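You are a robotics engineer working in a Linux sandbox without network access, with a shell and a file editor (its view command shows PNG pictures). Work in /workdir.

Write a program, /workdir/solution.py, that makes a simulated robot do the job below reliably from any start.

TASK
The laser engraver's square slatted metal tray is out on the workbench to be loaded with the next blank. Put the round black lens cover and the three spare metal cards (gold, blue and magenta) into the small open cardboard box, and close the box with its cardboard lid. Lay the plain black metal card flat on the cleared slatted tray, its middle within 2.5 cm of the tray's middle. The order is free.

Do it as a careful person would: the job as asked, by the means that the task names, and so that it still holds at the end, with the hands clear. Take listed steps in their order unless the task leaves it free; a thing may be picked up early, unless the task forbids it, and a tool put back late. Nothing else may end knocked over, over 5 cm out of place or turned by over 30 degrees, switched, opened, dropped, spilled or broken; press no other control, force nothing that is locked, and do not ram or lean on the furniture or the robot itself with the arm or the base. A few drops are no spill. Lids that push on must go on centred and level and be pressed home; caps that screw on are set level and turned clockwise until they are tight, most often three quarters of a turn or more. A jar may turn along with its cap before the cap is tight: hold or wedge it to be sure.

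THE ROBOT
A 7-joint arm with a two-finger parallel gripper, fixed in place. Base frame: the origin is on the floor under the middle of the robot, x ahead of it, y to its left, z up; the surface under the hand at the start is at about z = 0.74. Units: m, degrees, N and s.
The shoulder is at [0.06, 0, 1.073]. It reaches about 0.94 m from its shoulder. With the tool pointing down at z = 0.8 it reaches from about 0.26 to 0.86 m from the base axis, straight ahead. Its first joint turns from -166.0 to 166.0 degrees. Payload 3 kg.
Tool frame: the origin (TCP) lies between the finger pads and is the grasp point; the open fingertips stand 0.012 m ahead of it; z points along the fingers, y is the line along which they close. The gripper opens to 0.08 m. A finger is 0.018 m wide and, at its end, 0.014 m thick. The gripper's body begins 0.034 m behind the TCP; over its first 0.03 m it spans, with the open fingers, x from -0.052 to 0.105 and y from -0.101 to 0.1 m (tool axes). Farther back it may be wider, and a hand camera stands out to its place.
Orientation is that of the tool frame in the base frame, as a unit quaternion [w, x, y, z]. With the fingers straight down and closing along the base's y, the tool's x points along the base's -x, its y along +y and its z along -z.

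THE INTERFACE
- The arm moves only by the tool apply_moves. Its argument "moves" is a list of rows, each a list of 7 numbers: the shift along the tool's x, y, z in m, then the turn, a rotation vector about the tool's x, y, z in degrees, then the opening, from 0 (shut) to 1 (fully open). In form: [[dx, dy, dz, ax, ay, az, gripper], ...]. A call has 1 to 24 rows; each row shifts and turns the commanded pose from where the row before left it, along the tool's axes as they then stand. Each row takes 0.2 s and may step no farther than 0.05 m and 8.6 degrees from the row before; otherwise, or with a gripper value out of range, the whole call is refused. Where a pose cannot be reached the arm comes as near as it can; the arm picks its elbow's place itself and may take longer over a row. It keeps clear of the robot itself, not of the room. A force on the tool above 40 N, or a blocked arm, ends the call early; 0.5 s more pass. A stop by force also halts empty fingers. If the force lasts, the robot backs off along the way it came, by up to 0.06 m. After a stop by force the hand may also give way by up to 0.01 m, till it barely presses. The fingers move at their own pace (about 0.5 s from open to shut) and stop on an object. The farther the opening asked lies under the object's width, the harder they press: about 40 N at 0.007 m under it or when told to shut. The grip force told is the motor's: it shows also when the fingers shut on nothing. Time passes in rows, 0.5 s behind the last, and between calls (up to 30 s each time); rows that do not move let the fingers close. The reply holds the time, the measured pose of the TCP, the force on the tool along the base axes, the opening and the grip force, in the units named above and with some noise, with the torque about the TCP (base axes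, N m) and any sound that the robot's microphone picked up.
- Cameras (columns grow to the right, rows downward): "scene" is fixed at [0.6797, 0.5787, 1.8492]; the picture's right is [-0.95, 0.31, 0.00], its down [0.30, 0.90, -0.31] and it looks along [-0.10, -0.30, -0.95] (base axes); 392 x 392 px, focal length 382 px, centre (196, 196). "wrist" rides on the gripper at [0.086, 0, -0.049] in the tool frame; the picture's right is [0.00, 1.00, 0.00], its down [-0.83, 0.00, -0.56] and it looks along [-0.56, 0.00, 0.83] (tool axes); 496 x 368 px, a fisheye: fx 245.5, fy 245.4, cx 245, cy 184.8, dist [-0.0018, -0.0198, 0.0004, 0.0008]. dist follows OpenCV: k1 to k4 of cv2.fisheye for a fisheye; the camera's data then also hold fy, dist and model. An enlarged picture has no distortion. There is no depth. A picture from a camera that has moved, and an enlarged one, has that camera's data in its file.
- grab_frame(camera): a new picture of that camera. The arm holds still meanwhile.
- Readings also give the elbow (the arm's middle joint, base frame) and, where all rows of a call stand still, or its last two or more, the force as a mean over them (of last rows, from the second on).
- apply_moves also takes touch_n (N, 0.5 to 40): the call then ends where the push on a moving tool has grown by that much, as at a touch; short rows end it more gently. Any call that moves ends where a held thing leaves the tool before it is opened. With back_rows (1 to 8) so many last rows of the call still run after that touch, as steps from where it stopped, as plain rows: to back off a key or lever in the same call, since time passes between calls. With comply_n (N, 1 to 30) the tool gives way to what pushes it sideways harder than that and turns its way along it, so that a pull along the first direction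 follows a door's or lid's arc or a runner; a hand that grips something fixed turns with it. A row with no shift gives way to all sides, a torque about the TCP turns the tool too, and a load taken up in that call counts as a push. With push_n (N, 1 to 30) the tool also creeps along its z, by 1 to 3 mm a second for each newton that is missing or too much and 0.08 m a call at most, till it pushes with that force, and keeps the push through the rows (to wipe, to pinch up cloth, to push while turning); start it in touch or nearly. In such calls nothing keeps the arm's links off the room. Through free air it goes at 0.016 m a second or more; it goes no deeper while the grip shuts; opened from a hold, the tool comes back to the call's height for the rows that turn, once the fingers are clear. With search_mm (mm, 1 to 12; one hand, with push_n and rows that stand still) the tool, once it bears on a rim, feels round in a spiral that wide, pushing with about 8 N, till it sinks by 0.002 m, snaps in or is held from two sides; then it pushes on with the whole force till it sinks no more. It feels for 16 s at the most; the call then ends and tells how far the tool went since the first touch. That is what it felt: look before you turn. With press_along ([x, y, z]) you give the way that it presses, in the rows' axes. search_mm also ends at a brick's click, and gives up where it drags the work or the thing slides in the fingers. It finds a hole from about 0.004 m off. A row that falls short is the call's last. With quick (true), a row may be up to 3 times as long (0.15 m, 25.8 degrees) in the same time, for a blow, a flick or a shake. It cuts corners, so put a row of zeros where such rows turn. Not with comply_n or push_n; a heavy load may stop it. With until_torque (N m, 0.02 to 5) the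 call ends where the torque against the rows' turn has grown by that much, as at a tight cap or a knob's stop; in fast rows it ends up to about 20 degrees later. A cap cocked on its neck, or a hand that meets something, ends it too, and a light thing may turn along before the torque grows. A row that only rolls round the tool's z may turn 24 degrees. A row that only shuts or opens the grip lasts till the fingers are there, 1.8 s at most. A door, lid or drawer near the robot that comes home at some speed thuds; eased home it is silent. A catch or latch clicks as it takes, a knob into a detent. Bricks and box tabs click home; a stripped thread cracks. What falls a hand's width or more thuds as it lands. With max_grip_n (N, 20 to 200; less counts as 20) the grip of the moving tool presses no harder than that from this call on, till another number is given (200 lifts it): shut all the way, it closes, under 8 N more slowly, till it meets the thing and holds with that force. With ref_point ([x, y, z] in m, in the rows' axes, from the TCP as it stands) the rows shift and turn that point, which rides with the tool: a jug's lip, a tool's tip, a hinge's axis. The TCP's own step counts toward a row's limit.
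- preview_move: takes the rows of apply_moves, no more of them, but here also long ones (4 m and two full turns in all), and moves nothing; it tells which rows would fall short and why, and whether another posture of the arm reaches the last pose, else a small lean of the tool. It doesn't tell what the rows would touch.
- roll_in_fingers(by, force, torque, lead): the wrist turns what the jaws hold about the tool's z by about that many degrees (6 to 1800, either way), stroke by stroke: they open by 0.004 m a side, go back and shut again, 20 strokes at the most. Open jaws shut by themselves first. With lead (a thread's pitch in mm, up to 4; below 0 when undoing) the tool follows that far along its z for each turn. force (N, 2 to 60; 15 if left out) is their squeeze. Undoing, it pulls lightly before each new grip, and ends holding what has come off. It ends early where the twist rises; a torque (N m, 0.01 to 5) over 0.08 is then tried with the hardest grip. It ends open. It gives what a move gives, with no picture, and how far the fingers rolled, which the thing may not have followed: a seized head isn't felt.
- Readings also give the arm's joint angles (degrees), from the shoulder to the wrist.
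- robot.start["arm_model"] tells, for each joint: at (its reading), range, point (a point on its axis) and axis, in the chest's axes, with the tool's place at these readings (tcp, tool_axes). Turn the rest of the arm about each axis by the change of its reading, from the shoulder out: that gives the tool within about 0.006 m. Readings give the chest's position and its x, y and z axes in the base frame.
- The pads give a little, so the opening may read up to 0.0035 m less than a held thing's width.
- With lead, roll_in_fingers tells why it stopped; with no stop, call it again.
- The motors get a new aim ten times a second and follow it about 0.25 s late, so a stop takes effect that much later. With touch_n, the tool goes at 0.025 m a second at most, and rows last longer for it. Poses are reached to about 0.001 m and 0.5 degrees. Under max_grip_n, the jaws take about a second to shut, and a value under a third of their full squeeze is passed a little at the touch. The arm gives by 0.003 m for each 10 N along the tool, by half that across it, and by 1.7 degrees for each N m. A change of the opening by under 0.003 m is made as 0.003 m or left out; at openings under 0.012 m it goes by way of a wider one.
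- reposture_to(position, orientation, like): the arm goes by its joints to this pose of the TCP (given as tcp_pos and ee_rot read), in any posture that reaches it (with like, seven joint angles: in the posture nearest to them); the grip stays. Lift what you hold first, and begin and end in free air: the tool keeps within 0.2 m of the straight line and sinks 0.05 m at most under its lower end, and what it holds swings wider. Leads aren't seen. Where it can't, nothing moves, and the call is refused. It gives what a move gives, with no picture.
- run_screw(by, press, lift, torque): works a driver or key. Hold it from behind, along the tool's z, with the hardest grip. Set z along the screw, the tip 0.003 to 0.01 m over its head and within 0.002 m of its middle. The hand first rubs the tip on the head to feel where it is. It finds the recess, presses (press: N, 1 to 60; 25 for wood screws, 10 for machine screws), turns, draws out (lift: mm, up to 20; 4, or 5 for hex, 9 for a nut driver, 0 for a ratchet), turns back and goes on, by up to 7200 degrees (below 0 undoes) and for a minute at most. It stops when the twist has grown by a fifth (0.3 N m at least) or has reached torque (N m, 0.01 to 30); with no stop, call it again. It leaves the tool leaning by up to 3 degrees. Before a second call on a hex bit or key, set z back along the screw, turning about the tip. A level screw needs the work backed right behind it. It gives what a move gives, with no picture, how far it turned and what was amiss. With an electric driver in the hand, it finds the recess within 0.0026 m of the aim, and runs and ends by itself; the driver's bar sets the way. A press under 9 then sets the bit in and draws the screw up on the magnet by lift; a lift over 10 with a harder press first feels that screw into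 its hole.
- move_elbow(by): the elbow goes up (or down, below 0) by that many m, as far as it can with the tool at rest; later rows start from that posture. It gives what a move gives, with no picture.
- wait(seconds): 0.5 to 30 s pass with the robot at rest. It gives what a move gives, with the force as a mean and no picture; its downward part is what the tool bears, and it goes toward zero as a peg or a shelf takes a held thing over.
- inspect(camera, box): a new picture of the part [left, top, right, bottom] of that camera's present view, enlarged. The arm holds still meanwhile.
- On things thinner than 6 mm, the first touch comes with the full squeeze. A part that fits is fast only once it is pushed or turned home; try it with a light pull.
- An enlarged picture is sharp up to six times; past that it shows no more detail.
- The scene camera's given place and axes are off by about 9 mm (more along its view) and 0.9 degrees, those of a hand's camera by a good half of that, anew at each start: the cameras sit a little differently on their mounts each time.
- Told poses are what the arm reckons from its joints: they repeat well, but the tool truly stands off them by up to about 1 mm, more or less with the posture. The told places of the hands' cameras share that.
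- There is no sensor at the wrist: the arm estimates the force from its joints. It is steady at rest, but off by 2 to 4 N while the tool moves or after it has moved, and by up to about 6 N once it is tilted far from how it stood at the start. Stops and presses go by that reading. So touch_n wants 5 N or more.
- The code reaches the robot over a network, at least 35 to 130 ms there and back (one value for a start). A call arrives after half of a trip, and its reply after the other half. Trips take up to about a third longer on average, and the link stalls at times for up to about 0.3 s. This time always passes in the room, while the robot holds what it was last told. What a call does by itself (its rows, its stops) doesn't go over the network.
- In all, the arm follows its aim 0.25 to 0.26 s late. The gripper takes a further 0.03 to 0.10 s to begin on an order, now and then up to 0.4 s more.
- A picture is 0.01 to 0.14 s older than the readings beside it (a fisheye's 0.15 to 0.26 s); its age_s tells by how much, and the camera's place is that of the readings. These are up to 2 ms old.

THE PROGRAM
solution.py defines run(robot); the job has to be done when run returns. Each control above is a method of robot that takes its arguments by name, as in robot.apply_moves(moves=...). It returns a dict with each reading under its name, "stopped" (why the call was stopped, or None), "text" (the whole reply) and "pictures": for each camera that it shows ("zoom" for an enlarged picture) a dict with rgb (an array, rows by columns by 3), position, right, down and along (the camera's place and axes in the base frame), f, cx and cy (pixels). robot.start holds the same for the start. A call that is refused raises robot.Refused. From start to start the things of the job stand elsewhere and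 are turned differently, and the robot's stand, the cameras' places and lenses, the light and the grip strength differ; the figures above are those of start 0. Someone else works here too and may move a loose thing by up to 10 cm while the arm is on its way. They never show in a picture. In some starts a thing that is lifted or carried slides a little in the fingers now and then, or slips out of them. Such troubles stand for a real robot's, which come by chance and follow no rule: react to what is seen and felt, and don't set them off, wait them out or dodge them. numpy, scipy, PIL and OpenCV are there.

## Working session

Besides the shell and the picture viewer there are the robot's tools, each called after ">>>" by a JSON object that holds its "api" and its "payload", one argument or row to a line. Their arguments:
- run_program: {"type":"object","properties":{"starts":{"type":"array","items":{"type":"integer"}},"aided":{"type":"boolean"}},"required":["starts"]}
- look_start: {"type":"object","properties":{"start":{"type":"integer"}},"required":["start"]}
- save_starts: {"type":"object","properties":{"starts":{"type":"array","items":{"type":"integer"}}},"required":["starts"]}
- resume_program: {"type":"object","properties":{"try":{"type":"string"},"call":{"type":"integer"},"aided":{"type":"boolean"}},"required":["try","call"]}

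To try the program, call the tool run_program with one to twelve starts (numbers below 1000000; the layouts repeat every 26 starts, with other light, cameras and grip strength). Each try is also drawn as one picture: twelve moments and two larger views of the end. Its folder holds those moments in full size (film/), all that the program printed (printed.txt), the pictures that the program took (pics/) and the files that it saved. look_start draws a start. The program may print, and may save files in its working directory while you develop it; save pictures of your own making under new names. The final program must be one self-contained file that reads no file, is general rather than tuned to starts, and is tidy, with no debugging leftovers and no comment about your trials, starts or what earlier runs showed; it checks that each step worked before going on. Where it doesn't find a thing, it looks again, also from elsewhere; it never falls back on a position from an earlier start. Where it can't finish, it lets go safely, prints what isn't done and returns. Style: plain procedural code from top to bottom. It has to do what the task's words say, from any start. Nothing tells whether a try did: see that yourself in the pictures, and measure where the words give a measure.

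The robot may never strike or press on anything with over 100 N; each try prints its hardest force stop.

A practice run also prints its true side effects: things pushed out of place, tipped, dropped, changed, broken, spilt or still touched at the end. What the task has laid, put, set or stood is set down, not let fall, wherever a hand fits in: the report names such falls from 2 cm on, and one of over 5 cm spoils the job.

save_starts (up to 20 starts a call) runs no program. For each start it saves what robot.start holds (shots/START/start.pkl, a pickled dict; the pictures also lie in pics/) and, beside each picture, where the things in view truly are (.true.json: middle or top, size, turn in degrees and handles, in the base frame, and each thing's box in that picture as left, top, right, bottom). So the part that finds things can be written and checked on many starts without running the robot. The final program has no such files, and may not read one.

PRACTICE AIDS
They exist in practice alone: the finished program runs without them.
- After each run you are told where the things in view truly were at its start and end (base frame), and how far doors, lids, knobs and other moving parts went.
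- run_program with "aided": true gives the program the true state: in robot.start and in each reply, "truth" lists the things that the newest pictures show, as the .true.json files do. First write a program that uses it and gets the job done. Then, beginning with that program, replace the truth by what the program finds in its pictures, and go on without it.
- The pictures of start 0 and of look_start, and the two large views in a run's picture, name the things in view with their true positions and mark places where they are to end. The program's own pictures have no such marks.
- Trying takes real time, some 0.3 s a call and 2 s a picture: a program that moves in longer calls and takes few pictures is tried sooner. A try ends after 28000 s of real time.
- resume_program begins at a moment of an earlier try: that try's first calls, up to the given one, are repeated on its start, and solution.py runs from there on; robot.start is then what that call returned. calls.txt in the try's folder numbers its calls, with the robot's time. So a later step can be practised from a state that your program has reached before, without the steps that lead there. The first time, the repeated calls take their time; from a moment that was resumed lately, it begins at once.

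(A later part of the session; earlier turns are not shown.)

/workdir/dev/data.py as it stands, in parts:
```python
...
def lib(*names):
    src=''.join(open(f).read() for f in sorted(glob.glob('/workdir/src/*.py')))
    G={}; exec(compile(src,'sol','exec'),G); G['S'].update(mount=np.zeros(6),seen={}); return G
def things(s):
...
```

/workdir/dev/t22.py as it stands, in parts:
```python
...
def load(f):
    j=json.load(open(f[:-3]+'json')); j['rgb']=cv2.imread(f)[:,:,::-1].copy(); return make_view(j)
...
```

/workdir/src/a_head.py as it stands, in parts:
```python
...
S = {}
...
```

>>> {"api": "run_program", "payload": {
  "starts": [2019,2002,2003,2007,2009,2010,2014,2022],
  "aided": true
}}

```text
start 2019: the program ran to its end; ended at 595 s after 425 calls; force stops 0; side effects: none; picture: runs/042_start2019/film.png
truly, at the start (base frame, m): black lens cover middle [0.41, 0.552, 0.759], turned -45.0 degrees; small mailing box middle [0.803, 0.389, 0.757], turned 39.0 degrees; metal card middle [0.063, 0.776, 0.74], turned 123.0 degrees; metal card middle [0.465, 0.451, 0.74], turned -35.0 degrees; metal card middle [0.6, 0.323, 0.74], turned 108.0 degrees; mailing box lid middle [0.68, 0.203, 0.748], turned 139.0 degrees; metal card middle [0.33, 0.629, 0.74], turned -45.0 degrees; slatted laser bed top [0.41, 0.552, 0.755], turned -44.0 degrees
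truly, at the end (base frame, m): black lens cover middle [0.759, 0.358, 0.75], turned -59.0 degrees; small mailing box middle [0.772, 0.366, 0.757], turned 42.0 degrees; metal card middle [0.761, 0.36, 0.754], turned 133.0 degrees; mailing box lid middle [0.679, 0.253, 0.748], turned 137.0 degrees; metal card middle [0.408, 0.548, 0.755], turned -44.0 degrees; slatted laser bed top [0.41, 0.552, 0.755], turned -44.0 degrees; slatted aluminium tray middle [0.41, 0.552, 0.747], turned -45.0 degrees
truly, parts that move: amber laser shield slides from 0 (shut) to 165 (open) mm: 165 at the start, 165 to 165 on the way, 165 at the end
Trying again: the blue card has tilted in the fingers
Trying again: the gold card has tilted in the fingers
Trying again: the lid cannot be brought to the edge
Trying again: the arm cannot reach a pose
Trying again: the arm cannot reach a pose
Trying again: the arm cannot reach a pose
Trying again: the arm cannot reach a pose
Trying again: the arm cannot reach a pose
Trying again: the arm cannot reach a pose
Trying again: the arm cannot reach a pose
Trying again: the arm cannot reach a pose
Not done: the box is not closed

start 2002: the program ran to its end; ended at 2164 s after 1572 calls; force stops 28, the hardest at 40 N; side effects: slat tray was pushed out of place; picture: runs/042_start2002/film.png
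truly, at the start (base frame, m): black lens cover middle [0.53, 0.25, 0.759], turned -90.0 degrees; small mailing box middle [0.808, 0.074, 0.757], turned -166.0 degrees; metal card middle [0.452, 0.706, 0.74], turned 173.0 degrees; metal card middle [0.569, 0.099, 0.74], turned -66.0 degrees; metal card middle [0.447, -0.142, 0.74], turned 75.0 degrees; mailing box lid middle [0.596, -0.115, 0.748], turned -64.0 degrees; metal card middle [0.565, 0.522, 0.74], turned -90.0 degrees; slatted laser bed top [0.53, 0.25, 0.755], turned -89.0 degrees; slatted aluminium tray middle [0.53, 0.25, 0.747], turned -90.0 degrees
truly, at the end (base frame, m): black lens cover middle [0.808, 0.069, 0.75], turned -103.0 degrees; small mailing box middle [0.809, 0.074, 0.757], turned -166.0 degrees; metal card middle [0.808, 0.07, 0.754], turned 105.0 degrees; mailing box lid middle [0.508, 0.24, 0.748], turned -93.0 degrees; metal card middle [0.538, 0.385, 0.755], turned -92.0 degrees; slatted laser bed top [0.543, 0.397, 0.755], turned -93.0 degrees; slatted aluminium tray middle [0.543, 0.397, 0.747], turned -94.0 degrees
truly, parts that move: amber laser shield slides from 0 (shut) to 165 (open) mm: 165 at the start, 165 to 165 on the way, 165 at the end
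Trying again: the blue card has tilted in the fingers
Trying again: the blue card has tilted in the fingers
Trying again: the arm stopped in row 4: the held thing left the tool; the commanded pose is now the measured one
Trying again: the blue card has tilted in the fingers
Trying again: the arm stopped in row 9: the held thing left the tool; the commanded pose is now the measured one
Trying again: the lid cannot be brought to the edge
Trying again: the lid cannot be brought to the edge
Trying again: the lid cannot be brought to the edge
Trying again: the lid cannot be brought to the edge
Trying again: the lid cannot be brought to the edge
Trying again: the lid cannot be brought to the edge
Trying again: the lid cannot be brought to the edge
Trying again: the lid cannot be brought to the edge
Trying again: the lid cannot be brought to the edge
Not done: the box is not closed

start 2003: the program ran to its end; ended at 1264 s after 958 calls; force stops 0; side effects: none; picture: runs/042_start2003/film.png
truly, at the start (base frame, m): black lens cover middle [0.375, 0.516, 0.759], turned -45.0 degrees; small mailing box middle [0.608, 0.509, 0.757], turned -45.0 degrees; metal card middle [0.12, 0.626, 0.74], turned 30.0 degrees; metal card middle [0.517, 0.301, 0.74], turned 62.0 degrees; metal card middle [0.672, 0.19, 0.74], turned 33.0 degrees; mailing box lid middle [0.73, 0.357, 0.748], turned -74.0 degrees; metal card middle [0.172, 0.767, 0.74], turned -45.0 degrees; slatted laser bed top [0.375, 0.516, 0.755], turned -44.0 degrees
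truly, at the end (base frame, m): small mailing box middle [0.635, 0.551, 0.757], turned -42.0 degrees; mailing box lid middle [0.636, 0.551, 0.771], turned -42.0 degrees; metal card middle [0.372, 0.514, 0.755], turned -44.0 degrees; slatted laser bed top [0.374, 0.517, 0.755], turned -44.0 degrees; slatted aluminium tray middle [0.374, 0.517, 0.747], turned -45.0 degrees
truly, parts that move: amber laser shield slides from 0 (shut) to 165 (open) mm: 165 at the start, 165 to 165 on the way, 165 at the end; laser stop button slides from 0 (shut) to 5 (open) mm: 0 at the start, 0 to 0 on the way, 0 at the end
Trying again: the arm stopped in row 3: the held thing left the tool; the commanded pose is now the measured one
Trying again: the blue card has tilted in the fingers
Trying again: the arm stopped in row 5: the held thing left the tool; the commanded pose is now the measured one
Trying again: the gold card has tilted in the fingers
Trying again: the arm stopped in row 4: the held thing left the tool; the commanded pose is now the measured one
Trying again: the gold card cannot be picked up
Trying again: the gold card cannot be picked up
Trying again: the gold card cannot be picked up
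Trying again: the gold card cannot be picked up
Trying again: the gold card cannot be picked up
Trying again: the gold card cannot be picked up
Trying again: the gold card cannot be picked up
Trying again: the arm stopped in row 8: the held thing left the tool; the commanded pose is now the measured one
Not done: the gold card is not in the box

start 2007: the program ran to its end; ended at 551 s after 361 calls; force stops 0; side effects: none; picture: runs/042_start2007/film.png
truly, at the start (base frame, m): black lens cover middle [0.63, 0.15, 0.759], turned -90.0 degrees; small mailing box middle [0.809, -0.109, 0.757], turned 137.0 degrees; metal card middle [0.721, 0.557, 0.74], turned 33.0 degrees; metal card middle [0.556, 0.008, 0.74], turned -68.0 degrees; metal card middle [0.602, -0.102, 0.74], turned -163.0 degrees; mailing box lid middle [0.595, -0.242, 0.748], turned -96.0 degrees; metal card middle [0.543, 0.344, 0.74], turned -90.0 degrees; slatted laser bed top [0.63, 0.15, 0.755], turned -89.0 degrees; slatted aluminium tray middle [0.63, 0.15, 0.747], turned -90.0 degrees
truly, at the end (base frame, m): small mailing box middle [0.814, -0.101, 0.757], turned 137.0 degrees; mailing box lid middle [0.814, -0.1, 0.771], turned -43.0 degrees; metal card middle [0.634, 0.152, 0.755], turned -90.0 degrees; slatted laser bed top [0.63, 0.15, 0.755], turned -89.0 degrees; slatted aluminium tray middle [0.63, 0.15, 0.747], turned -90.0 degrees
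truly, parts that move: amber laser shield slides from 0 (shut) to 165 (open) mm: 165 at the start, 165 to 165 on the way, 165 at the end
Trying again: the arm stopped in row 14: the held thing left the tool; the commanded pose is now the measured one
Trying again: the arm stopped in row 10: the held thing left the tool; the commanded pose is now the measured one
Trying again: the blue card has tilted in the fingers
Trying again: the gold card has tilted in the fingers
Trying again: the arm stopped in row 5: the held thing left the tool; the commanded pose is now the measured one
Done.

start 2009: the program ran to its end; ended at 2007 s after 1448 calls; force stops 0; side effects: slat tray was pushed out of place; picture: runs/042_start2009/film.png
truly, at the start (base frame, m): black lens cover middle [0.587, -0.304, 0.759], turned -135.0 degrees; small mailing box middle [0.576, -0.579, 0.757], turned -67.0 degrees; metal card middle [0.929, -0.017, 0.74], turned 112.0 degrees; metal card middle [0.426, -0.412, 0.74], turned -167.0 degrees; metal card middle [0.252, -0.614, 0.74], turned 170.0 degrees; mailing box lid middle [0.385, -0.704, 0.748], turned -113.0 degrees; metal card middle [0.807, -0.19, 0.74], turned -135.0 degrees; slatted laser bed top [0.587, -0.304, 0.755], turned -134.0 degrees
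truly, at the end (base frame, m): black lens cover middle [0.586, -0.574, 0.749], turned -173.0 degrees; small mailing box middle [0.595, -0.587, 0.757], turned -69.0 degrees; metal card middle [0.515, -0.519, 0.768], turned 23.0 degrees; metal card middle [0.587, -0.575, 0.744], turned -158.0 degrees; metal card middle [0.48, -0.386, 0.752], turned -163.0 degrees; mailing box lid middle [0.427, -0.471, 0.748], turned -112.0 degrees; metal card middle [0.599, -0.235, 0.755], turned -126.0 degrees; slatted laser bed top [0.606, -0.234, 0.755], turned -126.0 degrees; slatted aluminium tray middle [0.606, -0.234, 0.747], turned -127.0 degrees
truly, parts that move: amber laser shield slides from 0 (shut) to 165 (open) mm: 165 at the start, 165 to 165 on the way, 165 at the end; laser stop button slides from 0 (shut) to 5 (open) mm: 0 at the start, 0 to 0 on the way, 0 at the end
Trying again: the blue card has tilted in the fingers
Trying again: the blue card cannot be picked up
Trying again: the blue card cannot be picked up
Trying again: the blue card cannot be picked up
Trying again: the blue card cannot be picked up
Trying again: the blue card cannot be picked up
Trying again: the blue card cannot be picked up
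Trying again: the blue card cannot be picked up
Trying again: the blue card cannot be picked up
Trying again: the blue card cannot be picked up
Trying again: the arm stopped in row 3: the held thing left the tool; the commanded pose is now the measured one
Trying again: the arm stopped in row 5: the held thing left the tool; the commanded pose is now the measured one
Trying again: the gold card is not to be seen
Trying again: the gold card is not to be seen
Trying again: the gold card is not to be seen
Trying again: the gold card is not to be seen
Trying again: the gold card is not to be seen
Trying again: the gold card is not to be seen
Trying again: the gold card is not to be seen
Trying again: the gold card is not to be seen
Trying again: the arm stopped in row 7: the held thing left the tool; the commanded pose is now the measured one
Trying again: the arm stopped in row 2: the held thing left the tool; the commanded pose is now the measured one
Trying again: the black card is not to be seen
Trying again: the black card is not to be seen
Trying again: the black card is not to be seen
Not done: the blue card is not in the box; the gold card is not in the box; the box is not closed

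start 2010: the program ran to its end; ended at 452 s after 303 calls; force stops 0; side effects: none; picture: runs/042_start2010/film.png
truly, at the start (base frame, m): black lens cover middle [0.339, 0.41, 0.759], turned -45.0 degrees; small mailing box middle [0.634, 0.442, 0.757], turned 140.0 degrees; metal card middle [0.082, 0.792, 0.74], turned 62.0 degrees; metal card middle [0.448, 0.275, 0.74], turned 111.0 degrees; metal card middle [0.485, 0.16, 0.74], turned 73.0 degrees; mailing box lid middle [0.652, 0.214, 0.748], turned -146.0 degrees; metal card middle [0.143, 0.702, 0.74], turned -45.0 degrees; slatted laser bed top [0.339, 0.41, 0.755], turned -44.0 degrees; slatted aluminium tray middle [0.339, 0.41, 0.747], turned -45.0 degrees
truly, at the end (base frame, m): small mailing box middle [0.642, 0.44, 0.757], turned 140.0 degrees; mailing box lid middle [0.642, 0.44, 0.771], turned -130.0 degrees; metal card middle [0.336, 0.408, 0.755], turned -46.0 degrees; slatted laser bed top [0.338, 0.412, 0.755], turned -44.0 degrees; slatted aluminium tray middle [0.338, 0.412, 0.747], turned -45.0 degrees; grey spacer middle [0.462, 0.581, 0.748], turned -45.0 degrees
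truly, parts that move: amber laser shield slides from 0 (shut) to 165 (open) mm: 165 at the start, 165 to 165 on the way, 165 at the end; laser stop button slides from 0 (shut) to 5 (open) mm: 0 at the start, 0 to 0 on the way, 0 at the end; laser power switch turns from -12 (shut) to 12 (open) degrees: 12 at the start, 12 to 12 on the way, 12 at the end; material dial turns from -50 (shut) to 50 (open) degrees: -50 at the start, -50 to -50 on the way, -50 at the end
Trying again: the blue card has tilted in the fingers
Trying again: the gold card has tilted in the fingers
Done.

start 2014: the program ran to its end; ended at 844 s after 566 calls; force stops 0; side effects: none; picture: runs/042_start2014/film.png
truly, at the start (base frame, m): black lens cover middle [0.63, 0.15, 0.759], turned -90.0 degrees; small mailing box middle [0.866, -0.083, 0.757], turned 83.0 degrees; metal card middle [0.552, 0.633, 0.74], turned 119.0 degrees; metal card middle [0.708, 0.029, 0.74], turned 122.0 degrees; metal card middle [0.59, -0.266, 0.74], turned -73.0 degrees; mailing box lid middle [0.633, -0.123, 0.748], turned 89.0 degrees; metal card middle [0.676, 0.349, 0.74], turned -90.0 degrees; slatted laser bed top [0.63, 0.15, 0.755], turned -89.0 degrees
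truly, at the end (base frame, m): small mailing box middle [0.85, -0.086, 0.757], turned 83.0 degrees; mailing box lid middle [0.85, -0.086, 0.771], turned 83.0 degrees; metal card middle [0.625, 0.147, 0.755], turned -90.0 degrees; slatted laser bed top [0.63, 0.15, 0.755], turned -89.0 degrees; slatted aluminium tray middle [0.63, 0.15, 0.747], turned -90.0 degrees
truly, parts that move: amber laser shield slides from 0 (shut) to 165 (open) mm: 165 at the start, 165 to 165 on the way, 165 at the end; laser stop button slides from 0 (shut) to 5 (open) mm: 0 at the start, 0 to 0 on the way, 0 at the end; material dial turns from -50 (shut) to 50 (open) degrees: -50 at the start, -50 to -50 on the way, -50 at the end
Trying again: the blue card has tilted in the fingers
Trying again: the blue card has tilted in the fingers
Trying again: the arm stopped in row 4: the held thing left the tool; the commanded pose is now the measured one
Trying again: the gold card has tilted in the fingers
Done.

start 2022: the program ran to its end; ended at 526 s after 352 calls; force stops 0; side effects: none; picture: runs/042_start2022/film.png
truly, at the start (base frame, m): black lens cover middle [0.304, 0.587, 0.759], turned -45.0 degrees; small mailing box middle [0.664, 0.555, 0.757], turned -140.0 degrees; metal card middle [0.238, 0.702, 0.74], turned 70.0 degrees; metal card middle [0.424, 0.423, 0.74], turned -141.0 degrees; metal card middle [0.467, 0.354, 0.74], turned -45.0 degrees; mailing box lid middle [0.612, 0.341, 0.748], turned -40.0 degrees; metal card middle [0.306, 0.76, 0.74], turned -45.0 degrees; slatted laser bed top [0.304, 0.587, 0.755], turned -44.0 degrees; slatted aluminium tray middle [0.304, 0.587, 0.747], turned -45.0 degrees
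truly, at the end (base frame, m): small mailing box middle [0.666, 0.552, 0.757], turned -140.0 degrees; mailing box lid middle [0.667, 0.553, 0.771], turned -50.0 degrees; metal card middle [0.301, 0.584, 0.755], turned -44.0 degrees; slatted laser bed top [0.305, 0.587, 0.755], turned -44.0 degrees; slatted aluminium tray middle [0.305, 0.587, 0.747], turned -45.0 degrees
truly, parts that move: amber laser shield slides from 0 (shut) to 165 (open) mm: 165 at the start, 165 to 165 on the way, 165 at the end; laser stop button slides from 0 (shut) to 5 (open) mm: 0 at the start, 0 to 0 on the way, 0 at the end; material dial turns from -50 (shut) to 50 (open) degrees: -50 at the start, -50 to -50 on the way, -50 at the end
Trying again: the blue card has tilted in the fingers
Trying again: the gold card has tilted in the fingers
Done.
```

```bash
cd /workdir && echo 2019; grep -A40 "close_box" runs/042_start2019/log.txt | grep -v "spot\|TRUE" | head -40 | cut -c1-190; echo 2002;  grep -A60 "close_box" runs/042_start2002/log.txt | grep -v "spot\|TRUE" | head -50 | cut -c1-190
```

```text
2019
322.7  close_box []
326.1   fit_standing [box [V] (764,358,0) 40] -> [(768,363,0) 38.82 1]
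326.1   ERR box (1,1) -0.2
328.4   fit_standing [lid [V] (679,203,0) 50] -> [(681,205,0) 49.28 0.993]
328.4   ERR lid (1,1) 0.3
331.1   bench_edge [[V] R (625,149,0) 0.02] -> [44.82 0.552]
331.1   bench_edge [[V V] [134.8] (822,63,0) 0.17] -> [134.8 -0.41]
331.1   plan_lid [(681,205,0) 49.28 (768,363,0) 38.82 3] -> [49.28 -1 17.3 38.82]
331.1   plan_lid [(681,205,0) 49.28 (768,363,0) 38.82 0] -> [46.28 -1 20.3 38.82]
331.1   plan_push [(681,205,0) 49.28 46.28 -1 (674,212,0) (-705,709,0)] -> [139.3 (622,259,0) -3]
331.1   shove [(735,158,0) 139.3 0.745 (674,209,0) -3]
339.1    feel_down [0.745] -> 0.7461
349.4   fit_standing [lid [V] (622,259,0) 46] -> [(624,260,0) 46.35 1]
349.4   ERR lid (0,0) 0.3
349.4   plan_lid [(624,260,0) 46.35 (768,363,0) 38.82 3] -> [46.35 -1 20.3 38.82]
349.4   plan_lid [(624,260,0) 46.35 (768,363,0) 38.82 0] -> [46.35 -1 20.3 38.82]
349.4   plan_push [(624,260,0) 46.35 46.35 -1 (674,212,0) (-705,709,0)] -> None
349.4   drag [(624,260,0) 0.756 (56,-6,0)]
357.2    feel_down [0.752] -> 0.7562
366.4   fit_standing [lid [V] (673,256,0) 46] -> [(676,258,0) 46.61 0.7817]
366.4   ERR lid (1,1) -0.4
366.4   plan_lid [(676,258,0) 46.61 (768,363,0) 38.82 3] -> [46.61 -1 20.3 38.82]
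366.4   plan_lid [(676,258,0) 46.61 (768,363,0) 38.82 0] -> [46.61 -1 20.3 38.82]
366.4   plan_push [(676,258,0) 46.61 46.61 -1 (674,212,0) (-705,709,0)] -> None
366.4   drag [(676,258,0) 0.756 (5,-3,0)]
373.8    feel_down [0.752] -> 0.756
379.6   fit_standing [lid [V] (678,253,0) 46] -> [(680,255,0) 46.66 0.7817]
379.6   ERR lid (1,1) -0.3
379.6   plan_lid [(680,255,0) 46.66 (768,363,0) 38.82 3] -> [46.66 -1 20.3 38.82]
379.6   plan_lid [(680,255,0) 46.66 (768,363,0) 38.82 0] -> [46.66 -1 20.3 38.82]
379.6   plan_push [(680,255,0) 46.66 46.66 -1 (674,212,0) (-705,709,0)] -> None
379.6   drag [(680,255,0) 0.756 (1,-0,0)]
387.1    feel_down [0.752] -> 0.7559
392.7   fit_standing [lid [V] (678,251,0) 46] -> [(681,255,0) 46.66 0.7887]
392.7   ERR lid (1,1) -0.3
--
495.2  close_box RAISED Trouble('the lid cannot be brought to the edge')
495.2  free_hand []
495.2  close_box []
497.9   fit_standing [box [V] (687,264,0) 46] -> [(677,259,0) 46.4 0.7864]
2002
397.2  close_box []
400.9   fit_standing [box [V] (802,71,0) 16] -> [(808,73,0) 14.16 1]
400.9   ERR box (-1,-1) 0.2
403.6   fit_standing [lid [V] (550,-38,0) 30] -> [(552,-37,0) 29.92 1]
405.5   fit_standing [lid [V] (551,-37,0) 30] -> [(553,-37,0) 29.87 1]
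405.5   ERR lid (-0,-1) -0.1
408.6   bench_edge [[V] R (398,-37,0) 0.02] -> [-0.03455 0.398]
408.6   bench_edge [[V V] [89.97] (553,-237,0) 0.17] -> [89.97 -0.266]
408.6   plan_lid [(553,-37,0) 29.87 (808,73,0) 14.16 3] -> [4.867 -1 27.4 14.16]
408.6   plan_lid [(553,-37,0) 29.87 (808,73,0) 14.16 0] -> [1.867 -1 33.4 14.16]
408.6   plan_push [(553,-37,0) 29.87 1.867 -1 (553,-37,0) (1,1000,0)] -> [119.9 (533,33,0) -27.74]
408.6   shove [(588,-99,0) 119.9 0.745 (535,-38,0) -27.74]
416.6    feel_down [0.745] -> 0.7456
427.2   fit_standing [lid [V] (539,36,0) 4] -> [(541,35,0) 4.329 1]
427.2   ERR lid (-1,-1) 0.3
427.2   plan_lid [(541,35,0) 4.329 (808,73,0) 14.16 3] -> [4.329 -1 36.4 14.16]
427.2   plan_lid [(541,35,0) 4.329 (808,73,0) 14.16 0] -> [1.329 -1 36.4 14.16]
427.2   plan_push [(541,35,0) 4.329 1.329 -1 (553,-37,0) (1,1000,0)] -> [184.3 (434,30,0) -3]
427.2   shove [(612,41,0) 184.3 0.745 (506,32,0) -3]
435.3    feel_down [0.745] -> 0.7458
445.0   fit_standing [lid [V] (431,33,0) 0] -> [(434,32,0) 1.058 0.9577]
445.0   ERR lid (-1,-1) 0.1
445.0   plan_lid [(434,32,0) 1.058 (808,73,0) 14.16 3] -> [4.058 -1 36.4 14.16]
445.0   plan_lid [(434,32,0) 1.058 (808,73,0) 14.16 0] -> [1.058 -1 36.4 14.16]
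445.0   plan_push [(434,32,0) 1.058 1.058 -1 (553,-37,0) (1,1000,0)] -> None
445.0   drag [(434,32,0) 0.756 (74,-44,0)]
452.3    feel_down [0.752] -> 0.7562
454.6    STOP stopped in row 3: the force on the tool passed its limit at 40 N (the readings are from after the stop); the commanded pose is now the measured one (438,30,769)
457.9   fit_standing [lid [V] (436,30,0) 2] -> [(436,31,0) 1.222 1]
459.7   fit_standing [lid [V] (434,31,0) 2] -> [(436,30,0) 1.142 0.9577]
459.7   ERR lid (-1,-1) 0.1
463.3   bench_edge [[V] R (398,30,0) 0.02] -> [-0.03455 0.399]
463.3   bench_edge [[V V] [89.97] (436,-170,0) 0.17] -> [89.97 -0.265]
463.3   plan_lid [(436,30,0) 1.142 (808,73,0) 14.16 3] -> [4.142 -1 36.4 14.16]
463.3   plan_lid [(436,30,0) 1.142 (808,73,0) 14.16 0] -> [1.142 -1 36.4 14.16]
463.3   plan_push [(436,30,0) 1.142 1.142 -1 (436,30,0) (1,1000,0)] -> None
463.3   drag [(436,30,0) 0.756 (73,25,0)]
471.7    feel_down [0.752] -> 0.756
475.3    STOP stopped in row 10: the force on the tool passed its limit at 40 N (the readings are from after the stop); the commanded pose is now the measured one (458,37,768)
478.5   fit_standing [lid [V] (451,36,0) 0] -> [(451,36,0) 1.079 0.9789]
480.3   fit_standing [lid [V] (450,36,0) 2] -> [(451,36,0) 1.088 0.9859]
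480.3   ERR lid (-1,-1) 0.1
483.9   bench_edge [[V] R (399,36,0) 0.02] -> [-0.03455 0.398]
483.9   bench_edge [[V V] [89.97] (451,-164,0) 0.17] -> [89.97 -0.264]
483.9   plan_lid [(451,36,0) 1.088 (808,73,0) 14.16 3] -> [4.088 -1 36.4 14.16]
483.9   plan_lid [(451,36,0) 1.088 (808,73,0) 14.16 0] -> [1.088 -1 36.4 14.16]
483.9   plan_push [(451,36,0) 1.088 1.088 -1 (451,36,0) (1,1000,0)] -> [181.1 (434,35,0) 0]
483.9   shove [(523,37,0) 181.1 0.745 (506,37,0) 0]
492.9    feel_down [0.745] -> 0.7455
499.6   fit_standing [lid [V] (430,35,0) 0] -> [(433,35,0) 0.9145 0.9507]
```

```bash
cd /workdir && echo 2009; grep -A50 "FORCED" runs/042_start2009/log.txt | head -45 | cut -c1-150; echo 2003;  grep -A75 "FORCED" runs/042_start2003/log.txt | tail -62 | cut -c1-150
```

```text
2009
107.7   FORCED ON LID 0.10252941022611078
107.7  stow RAISED Trouble('the blue card has tilted in the fingers')
107.7  free_hand []
111.1   feel_down [0.736] -> 0.7562
114.1  stow [blue card]
116.6   spot box [0.6905 (577,-574,0) 22] 0.26
116.6   fit_standing [box [V] (577,-574,0) 22] -> [(577,-580,0) 23.01 1]
116.6   ERR box (0,-1) 0.0
116.6   clear_rim [blue card (577,-580,0) -66.99 V] -> False
116.6   spot blue card [1.349e-16 (588,-620,0) 126] 0.00
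116.6   pick [blue card]
119.0    spot blue card [0.752 (440,-627,0) 114] 0.04
120.5    spot blue card [0.7584 (440,-627,0) 114] 0.02
123.4    spot blue card [0.8495 (446,-627,0) 118] 0.00
123.4    ERR blue card (7,-2) 6.0
123.4    plan_grasp [blue card (446,-627,0) 118 V] -> [(-52,85,0) (393,-542,0) -62]
123.4    drag [(446,-627,0) 0.741 (-52,85,0)]
130.6     feel_down [0.737] -> 0.7564
143.0    spot blue card [0.7925 (396,-552,0) 108] 0.00
143.0    ERR blue card (4,-3) 1.0
143.0    plan_grasp [blue card (396,-552,0) 108 V] -> [(-52,85,0) (344,-467,0) -72]
143.0    drag [(396,-552,0) 0.741 (-52,85,0)]
149.4     feel_down [0.737] -> 0.7517
161.7    spot blue card [0.7908 (344,-473,0) 108] 0.00
161.7    ERR blue card (4,-4) 2.0
161.7    plan_grasp [blue card (344,-473,0) 108 V] -> [(86,52,0) (430,-421,0) -72]
161.7    drag [(344,-473,0) 0.741 (86,52,0)]
168.0     feel_down [0.737] -> 0.7525
180.4    spot blue card [0.7878 (429,-423,0) 108] 0.00
180.4    ERR blue card (7,-3) 0.0
180.4    plan_grasp [blue card (429,-423,0) 108 V] -> [(34,30,0) (463,-393,0) -72]
180.4    drag [(429,-423,0) 0.741 (34,30,0)]
186.8     feel_down [0.737] -> 0.7513
195.2    spot blue card [0.7935 (460,-398,0) 110] 0.00
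195.2    ERR blue card (6,-3) 2.0
195.2    plan_grasp [blue card (460,-398,0) 110 V] -> [(-0,0,-0) (460,-398,0) -70]
201.8    feel_down [0.736] -> 0.7562
204.7    spot blue card [0.7904 (460,-396,0) 110] 0.00
204.7    ERR blue card (7,-2) 1.0
204.7    plan_grasp [blue card (460,-396,0) 110 V] -> [(-0,0,-0) (460,-396,0) -70]
211.4    feel_down [0.736] -> 0.7561
214.3    spot blue card [0.7901 (458,-396,0) 110] 0.00
214.3    ERR blue card (5,-2) 2.0
214.3    plan_grasp [blue card (458,-396,0) 110 V] -> [(-0,0,-0) (458,-396,0) -70]
221.0    feel_down [0.736] -> 0.7563
2003
330.6    feel_down [0.752] -> 0.7553
334.1    grip 0.0534 9.1
336.5   STOP stopped in row 4: the held thing left the tool; the commanded pose is now the measured one (583,404,796)
336.5  stow RAISED Trouble('the arm stopped in row 4: the held thing left the tool; the commanded pose is now the measured one')
336.5  free_hand []
340.0  stow [gold card]
341.6   spot box [0.7365 (604,507,0) 46] 0.27
341.6   fit_standing [box [V] (604,507,0) 46] -> [(607,512,0) 44.52 0.9097]
341.6   ERR box (0,-0) 0.5
341.6   clear_rim [gold card (607,512,0) 44.52 V] -> False
341.6   spot gold card [0.07259 (642,548,0) 146] 0.02
341.6   pick [gold card]
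343.7    spot gold card [0.7535 (630,394,0) 46] 0.10
345.3    spot gold card [0.8094 (626,396,0) 46] 0.04
345.3    ERR gold card (6,3) 2.0
345.3    plan_grasp [gold card (626,396,0) 46 V] -> [(-0,-0,-0) (626,396,0) 46]
351.1    feel_down [0.736] -> 0.7741
353.6    spot gold card [0.8043 (628,398,0) 42] 0.06
353.6    ERR gold card (7,3) 0.0
353.6    plan_grasp [gold card (628,398,0) 42 V] -> [(-0,-0,-0) (628,398,0) 42]
359.5    feel_down [0.736] -> 0.774
362.0    spot gold card [0.8077 (628,399,0) 40] 0.04
362.0    ERR gold card (5,3) 0.0
362.0    plan_grasp [gold card (628,399,0) 40 V] -> [(-0,-0,-0) (628,399,0) 40]
367.7    feel_down [0.736] -> 0.7739
370.3    spot gold card [0.8189 (629,399,0) 38] 0.04
370.3    ERR gold card (6,2) 0.0
370.3    plan_grasp [gold card (629,399,0) 38 V] -> [(-0,-0,-0) (629,399,0) 38]
376.0    feel_down [0.736] -> 0.7739
378.7    spot gold card [0.8203 (629,399,0) 38] 0.05
378.7    ERR gold card (5,2) 1.0
378.7    plan_grasp [gold card (629,399,0) 38 V] -> [(-0,-0,-0) (629,399,0) 38]
384.4    feel_down [0.736] -> 0.774
386.9    spot gold card [0.8227 (631,400,0) 36] 0.04
386.9    ERR gold card (7,3) 0.0
386.9    plan_grasp [gold card (631,400,0) 36 V] -> [(-0,-0,-0) (631,400,0) 36]
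392.6    feel_down [0.736] -> 0.774
395.2    spot gold card [0.8296 (631,400,0) 36] 0.05
395.2    ERR gold card (6,3) 0.0
395.2    plan_grasp [gold card (631,400,0) 36 V] -> [(-0,-0,-0) (631,400,0) 36]
400.9    feel_down [0.736] -> 0.7741
403.5    spot gold card [0.8291 (631,400,0) 36] 0.05
403.5    ERR gold card (6,2) 0.0
403.5    plan_grasp [gold card (631,400,0) 36 V] -> [(-0,-0,-0) (631,400,0) 36]
409.2    feel_down [0.736] -> 0.774
411.7    spot gold card [0.8226 (631,400,0) 36] 0.05
411.7    ERR gold card (6,2) 0.0
411.7    plan_grasp [gold card (631,400,0) 36 V] -> [(-0,-0,-0) (631,400,0) 36]
417.4    feel_down [0.736] -> 0.774
420.0    spot gold card [0.821 (631,400,0) 36] 0.05
420.0    ERR gold card (5,2) 0.0
420.0    plan_grasp [gold card (631,400,0) 36 V] -> [(-0,-0,-0) (631,400,0) 36]
425.7    feel_down [0.736] -> 0.7739
425.7   pick RAISED Trouble('the gold card cannot be picked up')
425.7  stow RAISED Trouble('the gold card cannot be picked up')
425.7  free_hand []
425.7  stow [gold card]
428.4   spot box [0.7253 (606,510,0) 46] 0.26
428.4   fit_standing [box [V] (606,510,0) 46] -> [(609,515,0) 44.78 0.9028]
428.4   ERR box (-1,0) 0.8
428.4   clear_rim [gold card (609,515,0) 44.78 V] -> False
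428.4   spot gold card [0.06426 (642,553,0) 152] 0.01
```

```bash
cd /workdir && grep -l "plan_push" dev/*.py; for f in $(grep -l "plan_push\|bring_lid" dev/t*.py | tail -1); do echo $f; cat $f; done; cat dev/geo.py | head -30; grep -h -A28 "close_box \[\]" runs/041_start2018/log.txt | grep "plan_push\|drag" | head; for d in runs/03[2-8]_*; do awk -v d=$d '/close_box \[\]/{f=1} f&&/ drag /{n++} f&&/ shove /{m++} END{if(n>0)print d,"drags",n,"shoves",m}' $d/log.txt; done
```

```text
dev/debug.py
dev/t8.py
from data import *
G=lib(); S=G['S']; S['wrist room']=.265; h=G['heading']
for s in range(26):
    T,ta=things(s); S['edge']=(ta,T['cover'][0]@h(ta)-.13); S['seen']=dict(T); S['seen']['tray']=(T['cover'][0],ta)
    box,by=T['box']; by=G['nearest'](by,G['bearing'](box),90)
    if G['radius'](box)>.805: box=box-h(by)*(G['radius'](box)-.795)/np.cos(np.radians(by-G['bearing'](box)))
    S['seen']['box']=(box,by)
    out=[]
    G['find']=lambda n:(*S['seen'][n],None); G['look_at']=lambda *a:None; G['measure_edges']=lambda *a:(h(ta+90),T['cover'][0]@h(ta+90)-.513)
    G['drag']=lambda p,f,w:out.append('D%.0f'%(w@h(ta)*1000))
    G['shove']=lambda w,y,z,e,t:out.append('S%.0f/%.0f/%.0f'%(G['nearest'](y-ta,180,360),np.linalg.norm(e-w)*1000,t))
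    try:
        p,w,c,sk,ob=G['bring_lid_to_edge'](box,by)
        print(s,'lie %.0f c %d skew %.0f tau %.0f swing %.0f'%(w-ta,c,sk,w-ta+sk,ob+sk-G['bearing'](box)),'Y %.0f->%.0f X %.0f'%((T['lid'][0]-T['cover'][0])@h(ta+90)*1000+513,(p-T['cover'][0])@h(ta+90)*1000+513,G['depth'](p)*1000),*out)
    except Exception as e: print(s,repr(e),*out)
import pickle, json, numpy as np, cv2
def load(s):
    d=pickle.load(open(f'/workdir/shots/{s}/start.pkl','rb'))
    T={}
    for c in ['scene','wrist']:
        for t in json.load(open(f'/workdir/shots/{s}/pics/000_{c}.true.json'))['things']:
            T[(t['name'],tuple(t.get('centre',t.get('top'))))]=t
    return d,list(T.values())
def project(c,P):
    v=np.asarray(P,float)-c['position']
    x,y,z=v@c['right'],v@c['down'],v@c['along']
    if c.get('model')=='fisheye':
        r=np.hypot(x,y)+1e-12; th=np.arctan2(r,z); k=c['dist']
        s=th*(1+k[0]*th**2+k[1]*th**4+k[2]*th**6+k[3]*th**8)/r
        return np.stack([c['cx']+c['f']*x*s,c['cy']+c['fy']*y*s],-1)
    return np.stack([c['cx']+c['f']*x/z,c['cy']+c['f']*y/z],-1)
if __name__=='__main__':
    ims=[]; out={}
    for s in range(26):
        d,T=load(s)
        a=np.radians([t for t in T if t['name']=='black lens cover'][0]['yaw']+90)
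        ex=np.array([np.cos(a),np.sin(a),0]); ey=np.array([-np.sin(a),np.cos(a),0])
        X,Y=np.meshgrid(np.arange(1.25,0.1,-.004),np.arange(.85,-.55,-.004),indexing='ij')
        P=X[...,None]*ex+Y[...,None]*ey+[0,0,.74]
        uv=project(d['pictures']['scene'],P).astype(np.float32)
        im=cv2.remap(d['pictures']['scene']['rgb'],uv[...,0]-.5,uv[...,1]-.5,cv2.INTER_LINEAR)
        g=im.min(2).astype(float); br=g>0.7*np.percentile(g,85)
        j=(Y[0]<0.25)&(Y[0]>-.2); fr=np.median([X[np.nonzero(br[:,k])[0].max(),0] for k in np.nonzero(j)[0] if br[:,k].any()])
        i=(X[:,0]>fr+.03)&(X[:,0]<fr+.4); ri=np.median([Y[0,np.nonzero(br[k])[0].max()] for k in np.nonzero(i)[0] if br[k].any()])
        f=lambda n:[(round(float(np.dot(t['centre'],ex)),3),round(float(np.dot(t['centre'],ey)),3),round((t['yaw']-np.degrees(a)+45)%90-45)) for t in T if t['name']==n]
354.5   plan_push [(742,388,0) 44.89 71.89 1 (742,388,0) (-707,707,0)] -> None
354.5   drag [(742,388,0) 0.756 (-117,-81,0)]
378.4   plan_push [(637,314,0) 44.34 71.34 1 (742,388,0) (-707,707,0)] -> [224.3 (600,259,0) 25.08]
395.6   plan_push [(606,254,0) 67.79 71.79 1 (742,388,0) (-707,707,0)] -> [67.79 (610,264,0) 3.8]
runs/032_start0 drags 1 shoves 1
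runs/032_start10 drags 1 shoves 3
runs/032_start14 drags 1 shoves 2
runs/032_start16 drags 1 shoves 4
runs/032_start4 drags 1 shoves 1
runs/032_start7 drags 1 shoves 1
runs/033_start1040 drags 1 shoves 1
runs/033_start1041 drags 1 shoves 1
runs/033_start1043 drags 1 shoves 1
runs/033_start1044 drags 1 shoves 13
runs/033_start1047 drags 1 shoves 2
runs/033_start1050 drags 1 shoves 2
runs/034_start1044 drags 1 shoves 1
runs/034_start1052 drags 2 shoves 1
runs/034_start1054 drags 1 shoves 3
runs/034_start1056 drags 1 shoves 2
runs/034_start1059 drags 1 shoves 2
runs/034_start1060 drags 1 shoves 2
runs/036_start1063 drags 1 shoves 1
runs/036_start1066 drags 1 shoves 1
runs/036_start1067 drags 1 shoves 1
runs/036_start1069 drags 1 shoves 1
runs/036_start1070 drags 1 shoves 1
runs/036_start1073 drags 1 shoves 2
runs/037_start1076 drags 1 shoves 2
runs/037_start1082 drags 1 shoves 2
runs/038_start1080 drags 1 shoves 3
runs/038_start1085 drags 1 shoves 2
runs/038_start1086 drags 1 shoves 1
runs/038_start1089 drags 1 shoves 1
runs/038_start1092 drags 1 shoves 1
runs/038_start1093 drags 1 shoves 1awk: fatal: cannot open file `runs/035_start1053/log.txt' for reading: No such file or directory
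```

```bash
cd /workdir && awk '/close_box \[\]/{f=1} f' runs/042_start2002/log.txt | grep " drag \|STOP\| shove " | sed 's/stopped in row/row/; s/: the force.*one//' | cut -c1-90 | head -50; sed -n '/^def drag/,/^def plan_grasp/p' src/f_flat.py; cat start0/pics/000_scene.json | head -c 300; python3 - <<'EOF'
import json
for t in json.load(open('/workdir/shots/0/pics/000_scene.true.json'))['things']: print(t)
EOF
```

```text
408.6   shove [(588,-99,0) 119.9 0.745 (535,-38,0) -27.74]
427.2   shove [(612,41,0) 184.3 0.745 (506,32,0) -3]
445.0   drag [(434,32,0) 0.756 (74,-44,0)]
454.6    STOP row 3 (438,30,769)
463.3   drag [(436,30,0) 0.756 (73,25,0)]
475.3    STOP row 10 (458,37,768)
483.9   shove [(523,37,0) 181.1 0.745 (506,37,0) 0]
499.6   shove [(434,-36,0) 90.91 0.745 (435,-33,0) 1]
517.5   drag [(432,39,0) 0.756 (76,22,0)]
527.0    STOP row 3 (436,39,769)
535.5   drag [(434,39,0) 0.756 (75,25,0)]
547.1    STOP row 7 (448,43,769)
555.6   shove [(517,45,0) 181.6 0.745 (506,44,0) 0]
571.3   drag [(433,42,0) 0.756 (76,25,0)]
580.6    STOP row 2 (435,43,768)
589.2   drag [(435,43,0) 0.756 (75,25,0)]
600.5    STOP row 5 (444,46,769)
611.3   shove [(514,48,0) 181.7 0.745 (506,48,0) 0]
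636.8   drag [(434,46,0) 0.756 (75,25,0)]
648.9    STOP row 10 (457,54,768)
657.5   shove [(521,53,0) 181.6 0.745 (506,53,0) 0]
676.2   drag [(435,51,0) 0.756 (74,25,0)]
685.8    STOP row 4 (439,53,769)
694.5   shove [(511,54,0) 181.4 0.745 (507,54,0) 0]
712.7   drag [(434,53,0) 0.756 (76,25,0)]
722.6    STOP row 6 (444,56,768)
731.1   shove [(513,57,0) 181.3 0.745 (506,57,0) 0]
747.0   drag [(434,55,0) 0.756 (76,25,0)]
757.1    STOP row 7 (446,59,768)
768.1   shove [(515,61,0) 181.4 0.745 (507,60,0) 0]
786.0   drag [(434,59,0) 0.756 (75,25,0)]
797.6    STOP row 14 (468,70,769)
806.2   shove [(534,70,0) 181.5 0.745 (507,70,0) 0]
825.3   drag [(433,68,0) 0.756 (76,25,0)]
836.3    STOP row 11 (461,76,769)
845.1   shove [(528,78,0) 181.6 0.745 (505,77,0) 0]
868.4   drag [(432,75,0) 0.756 (76,25,0)]
880.1    STOP row 7 (446,80,769)
891.2   shove [(516,82,0) 181.7 0.745 (505,81,0) 0]
909.5   drag [(433,80,0) 0.756 (75,25,0)]
919.3    STOP row 4 (440,81,769)
928.0   shove [(510,84,0) 182 0.745 (506,82,0) -1]
946.0   drag [(434,82,0) 0.756 (75,24,0)]
956.2    STOP row 7 (447,86,768)
964.9   shove [(512,86,0) 181.2 0.745 (506,86,0) 0]
980.3   shove [(436,12,0) 91.25 0.745 (436,14,0) 0]
998.6   drag [(435,84,0) 0.756 (75,25,0)]
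1008.1    STOP row 4 (440,86,769)
1016.9   shove [(509,87,0) 181.3 0.745 (506,87,0) 0]
1032.1   drag [(435,86,0) 0.756 (74,25,0)]
def drag(place, floor, way):
    """Slide a flat thing along by pressing the fingertips on it at that place."""
    travel(place + UP * (floor + 0.05), reaching(place, bearing(place)), 0.014)
    if feel_down(floor - 0.004) < floor + 0.025:
        move(rest=2, push_n=6)
        move(S['aim'][0] + way, step=0.003, push_n=6)
    S['aim'] = measured()
    shift_by(UP * 0.03)


def plan_grasp(name, place, yaw, view, must_slide):
{"position": [0.6797, 0.5787, 1.8492], "right": [-0.9506, 0.3104, 0.0], "down": [0.2951, 0.9036, -0.3106], "along": [-0.0964, -0.2953, -0.9505], "f": 381.8, "cx": 196.0, "cy": 196.0, "age_s": 0.027}{'name': 'black lens cover', 'centre': [0.53, 0.25, 0.759], 'size': [0.067, 0.067, 0.008], 'yaw': -90.0, 'tilt': 0, 'foot_top_z': [0.755, 0.763], 'box': [202, 188, 225, 210]}
{'name': 'small mailing box', 'centre': [0.808, 0.074, 0.757], 'size': [0.135, 0.135, 0.035], 'yaw': -166.0, 'tilt': 0, 'foot_top_z': [0.74, 0.775], 'box': [75, 143, 138, 204]}
{'name': 'metal card', 'centre': [0.452, 0.706, 0.74], 'size': [0.054, 0.086, 0.001], 'yaw': 173.0, 'tilt': 0, 'foot_top_z': [0.74, 0.741], 'box': [283, 330, 310, 368]}
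{'name': 'metal card', 'centre': [0.569, 0.099, 0.74], 'size': [0.054, 0.086, 0.001], 'yaw': -66.0, 'tilt': 0, 'foot_top_z': [0.74, 0.741], 'box': [169, 146, 201, 174]}
{'name': 'metal card', 'centre': [0.447, -0.142, 0.74], 'size': [0.054, 0.086, 0.001], 'yaw': 75.0, 'tilt': 0, 'foot_top_z': [0.74, 0.741], 'box': [185, 78, 212, 93]}
{'name': 'mailing box lid', 'centre': [0.596, -0.115, 0.748], 'size': [0.143, 0.143, 0.016], 'yaw': -64.0, 'tilt': 0, 'foot_top_z': [0.74, 0.756], 'box': [126, 76, 188, 133]}
{'name': 'metal card', 'centre': [0.565, 0.522, 0.74], 'size': [0.054, 0.086, 0.001], 'yaw': -90.0, 'tilt': 0, 'foot_top_z': [0.74, 0.741], 'box': [215, 280, 250, 308]}
{'name': 'slatted laser bed', 'top': [0.53, 0.25, 0.755], 'size': [0.12, 0.12], 'yaw': -89.0}
{'name': 'slatted aluminium tray', 'centre': [0.53, 0.25, 0.747], 'size': [0.125, 0.128, 0.015], 'yaw': -90.0, 'tilt': 0, 'foot_top_z': [0.74, 0.755], 'box': [186, 176, 240, 226]}
```

```bash
cd /workdir && nproc && cat > dev/t32.py <<'EOF'
import sys,collections,multiprocessing as mp
sys.path.insert(0,'dev')
from data import *
import data
SRC=sys.argv[2] if len(sys.argv)>2 else None
def getlib():
    if not SRC: return lib()
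    G={}; exec(compile(open(SRC).read(),'sol','exec'),G); G['S'].update(mount=np.zeros(6),seen={}); return G
G=getlib(); S=G['S']; h=G['heading']
TH={s:things(s) for s in range(26)}
def corners(p,y,half): return np.array([p+half*(a*h(y)+b*h(y+90)) for a in(-1,1) for b in(-1,1)])
def overlap(p,y,hp,q,z,hq):
    A,B=corners(p,y,hp),corners(q,z,hq); return min(min((A@n).max()-(B@n).min(),(B@n).max()-(A@n).min()) for n in (h(y),h(y+90),h(z),h(z+90)))
def case(arg):
    s,k=arg; rng=np.random.default_rng(s*1000+k); T,ta=TH[s]; tray=T['cover'][0]
    S['edge']=(ta,tray@h(ta)-.13); side=tray@h(ta+90)-.513; S['wrist room']=.265
    mode=['plain','lid','lid','box'][k%4]
    for _ in range(1000):
        lid,ly=T['lid']; box,by=T['box']
        d=h(rng.uniform(0,360))*rng.uniform(.03,.1)
        if mode=='lid': lid=lid+d; ly+=rng.uniform(-15,15)
        if mode=='box': box=box+d; by+=rng.uniform(-15,15)
        if mode=='plain': break
        C=np.vstack([corners(lid,ly,.0715),corners(box,by,.0675)])
        if G['depth'](C).min()>0 and (C@h(ta+90)).min()>side and overlap(lid,ly,.0715,box,by,.0675)<-.005 and overlap(lid,ly,.0715,tray,ta,.063)<-.005: break
    by=G['nearest'](by,G['bearing'](box),90)
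    if G['radius'](box)>.805:
        box=box-h(by)*(G['radius'](box)-.795+rng.normal(0,.002))/np.cos(np.radians(by-G['bearing'](box)))
        for _ in range(200):
            if overlap(lid,ly,.0715,box,by,.0675)<0: break
            lid=lid-h(by)*.001
    S['seen']={'lid':(lid,ly),'box':(box,by),'tray':(tray,ta)}
    W=dict(p=lid.copy(),y=ly); out=[]; bad=set()
    def check(p0,y0):
        for t in np.linspace(0.2,1,5):
            p,y=p0+(W['p']-p0)*t,y0+(W['y']-y0)*t
            if overlap(p,y,.0715,box,by,.0675)>.006: bad.add('hits box')
            if overlap(p,y,.0715,tray,ta,.063)>.006: bad.add('hits tray')
            if G['depth'](p)<.018 or p@h(ta+90)-side<.025: bad.add('falls')
    def find(n):
        S['seen']['lid']=W['p']+np.r_[rng.normal(0,.0007,2),0],(W['y']+rng.normal(0,.25))%90; return (*S['seen'][n],None)
    def drag(p,f,w):
        p0=W['p']; out.append('D%.0f,%.0f'%(w@h(ta)*1000,w@h(ta+90)*1000))
        if G['depth'](corners(p0,W['y'],.0715)).min()<-.008 and w@h(ta)>.003: bad.add('jam')
        if G['radius'](p)>.87: bad.add('drag far')
        W['p']=p0+w*max(0,rng.uniform(.9,.98)-.002/(np.linalg.norm(w)+1e-6))+np.r_[rng.normal(0,.0015,2),0]; check(p0,W['y'])
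    def shove(w,y,z,e,t):
        p0,y0=W['p'],W['y']; out.append('S%.0f/%.0f/%.0f'%(G['nearest'](y-ta,180,360),np.linalg.norm(e-w)*1000,t))
        W['p']=e+h(y+t)*(.0715+.0015)+h(y+t+90)*rng.normal(0,.002*abs(t)/10+.0005)+np.r_[rng.normal(0,.001,2),0]; W['y']=y0+t*rng.uniform(.87,1.02)+rng.normal(0,.3); check(p0,y0)
    G.update(find=find,drag=drag,shove=shove,measure_edges=lambda *a:(h(ta+90),side))
    res='never'
    for attempt in range(2):
        try:
            p,w,c,sk,ob=G['bring_lid_to_edge'](box,by)
            wrist=p+G['turned'](G['UP'],w)@G['pinch_point'](c)-h(w+sk)*.245
            res='ok' if attempt==0 else 'late'; out.append('| lie %.0f c %d skew %.0f wrist %.0f'%(G['nearest'](w-ta,0,360),c,sk,1000*G['radius'](wrist))); break
        except G['Trouble'] as e: out.append('!'+str(e)[:7])
    return s,k,mode,res,tuple(sorted(bad)),out,'lid %.0f,%.0f,%.0f box %.0f,%.0f'%(1000*G['depth'](lid),1000*(lid@h(ta+90)-side),(ly-ta)%90,1000*G['depth'](box),1000*(box@h(ta+90)-side))
if __name__=='__main__':
    R=mp.Pool().map(case,[(s,k) for s in range(26) for k in range(int(sys.argv[1]))],4)
    for k,v in sorted(collections.Counter((r[2],r[3],r[4]) for r in R).items()): print(k,v)
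    print('actions',np.percentile([len(r[5])-1 for r in R],[50,90,99]))
    n=0
    for r in R:
        if (r[3]!='ok' or r[4]) and n<22: n+=1; print(*r[:5],r[6],*r[5][:8])
EOF
time OMP_NUM_THREADS=1 python3 dev/t32.py 12 2>&1 | cut -c1-200
```

```text
2
('box', 'never', ('hits box',)) 2
('box', 'ok', ()) 75
('box', 'ok', ('hits box',)) 1
('lid', 'never', ()) 1
('lid', 'never', ('hits box',)) 5
('lid', 'ok', ()) 149
('lid', 'ok', ('drag far',)) 1
('plain', 'never', ('hits box',)) 1
('plain', 'ok', ()) 77
actions [ 2.  3. 25.]
13 3 box never ('hits box',) lid 113,97,89 box 254,211 D-3,36 D-0,4 D0,0 D-1,0 D-4,2 D-4,-1 D-4,-4 D-2,1
15 11 box ok ('hits box',) lid 247,76,73 box 287,206 D-137,51 D-11,4 S253/26/0 S163/54/-0 | lie -18 c -1 skew 32 wrist 318
16 10 lid ok ('drag far',) lid 339,106,5 box 286,316 D-229,28 S184/72/22 | lie 25 c 1 skew -22 wrist 301
17 0 plain never ('hits box',) lid 73,76,4 box 243,125 S94/78/-3 S271/2/0 D38,-43 D3,-5 D2,-1 D2,-1 D2,-1 D2,-2
17 1 lid never ('hits box',) lid 102,100,89 box 247,125 D9,25 D3,6 D2,3 D3,2 D6,-1 D1,3 D2,-1 D1,2
17 2 lid never ('hits box',) lid 95,126,6 box 248,125 D15,25 D1,3 D1,3 D-3,2 D-4,4 D-4,4 D-2,1 D-3,2
17 5 lid never ('hits box',) lid 97,119,4 box 247,125 S94/7/-2 S272/3/-1 D15,23 D4,-2 D4,-2 D2,-4 D2,-2 D1,-2
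17 6 lid never ('hits box',) lid 86,123,12 box 245,125 D25,25 D4,1 D-0,1 D2,-0 D-1,2 D-3,1 D-2,1 D-3,2
17 7 box never ('hits box',) lid 73,76,4 box 234,83 S94/79/-2 S272/3/-1 D36,-40 D5,-7 D2,-2 D3,-3 D0,0 D0,0
17 9 lid never ('hits box',) lid 92,168,11 box 246,125 D18,25 D4,6 D-1,1 D-2,1 D-2,-1 D-3,-2 D1,-1 D-1,-2
17 10 lid never () lid 101,92,87 box 251,124 D9,25 D-1,1 D3,4 D2,3 D3,3 D0,0 D3,-0 D-0,-0
real	0m57.235s
user	1m50.739s
sys	0m0.229s
```

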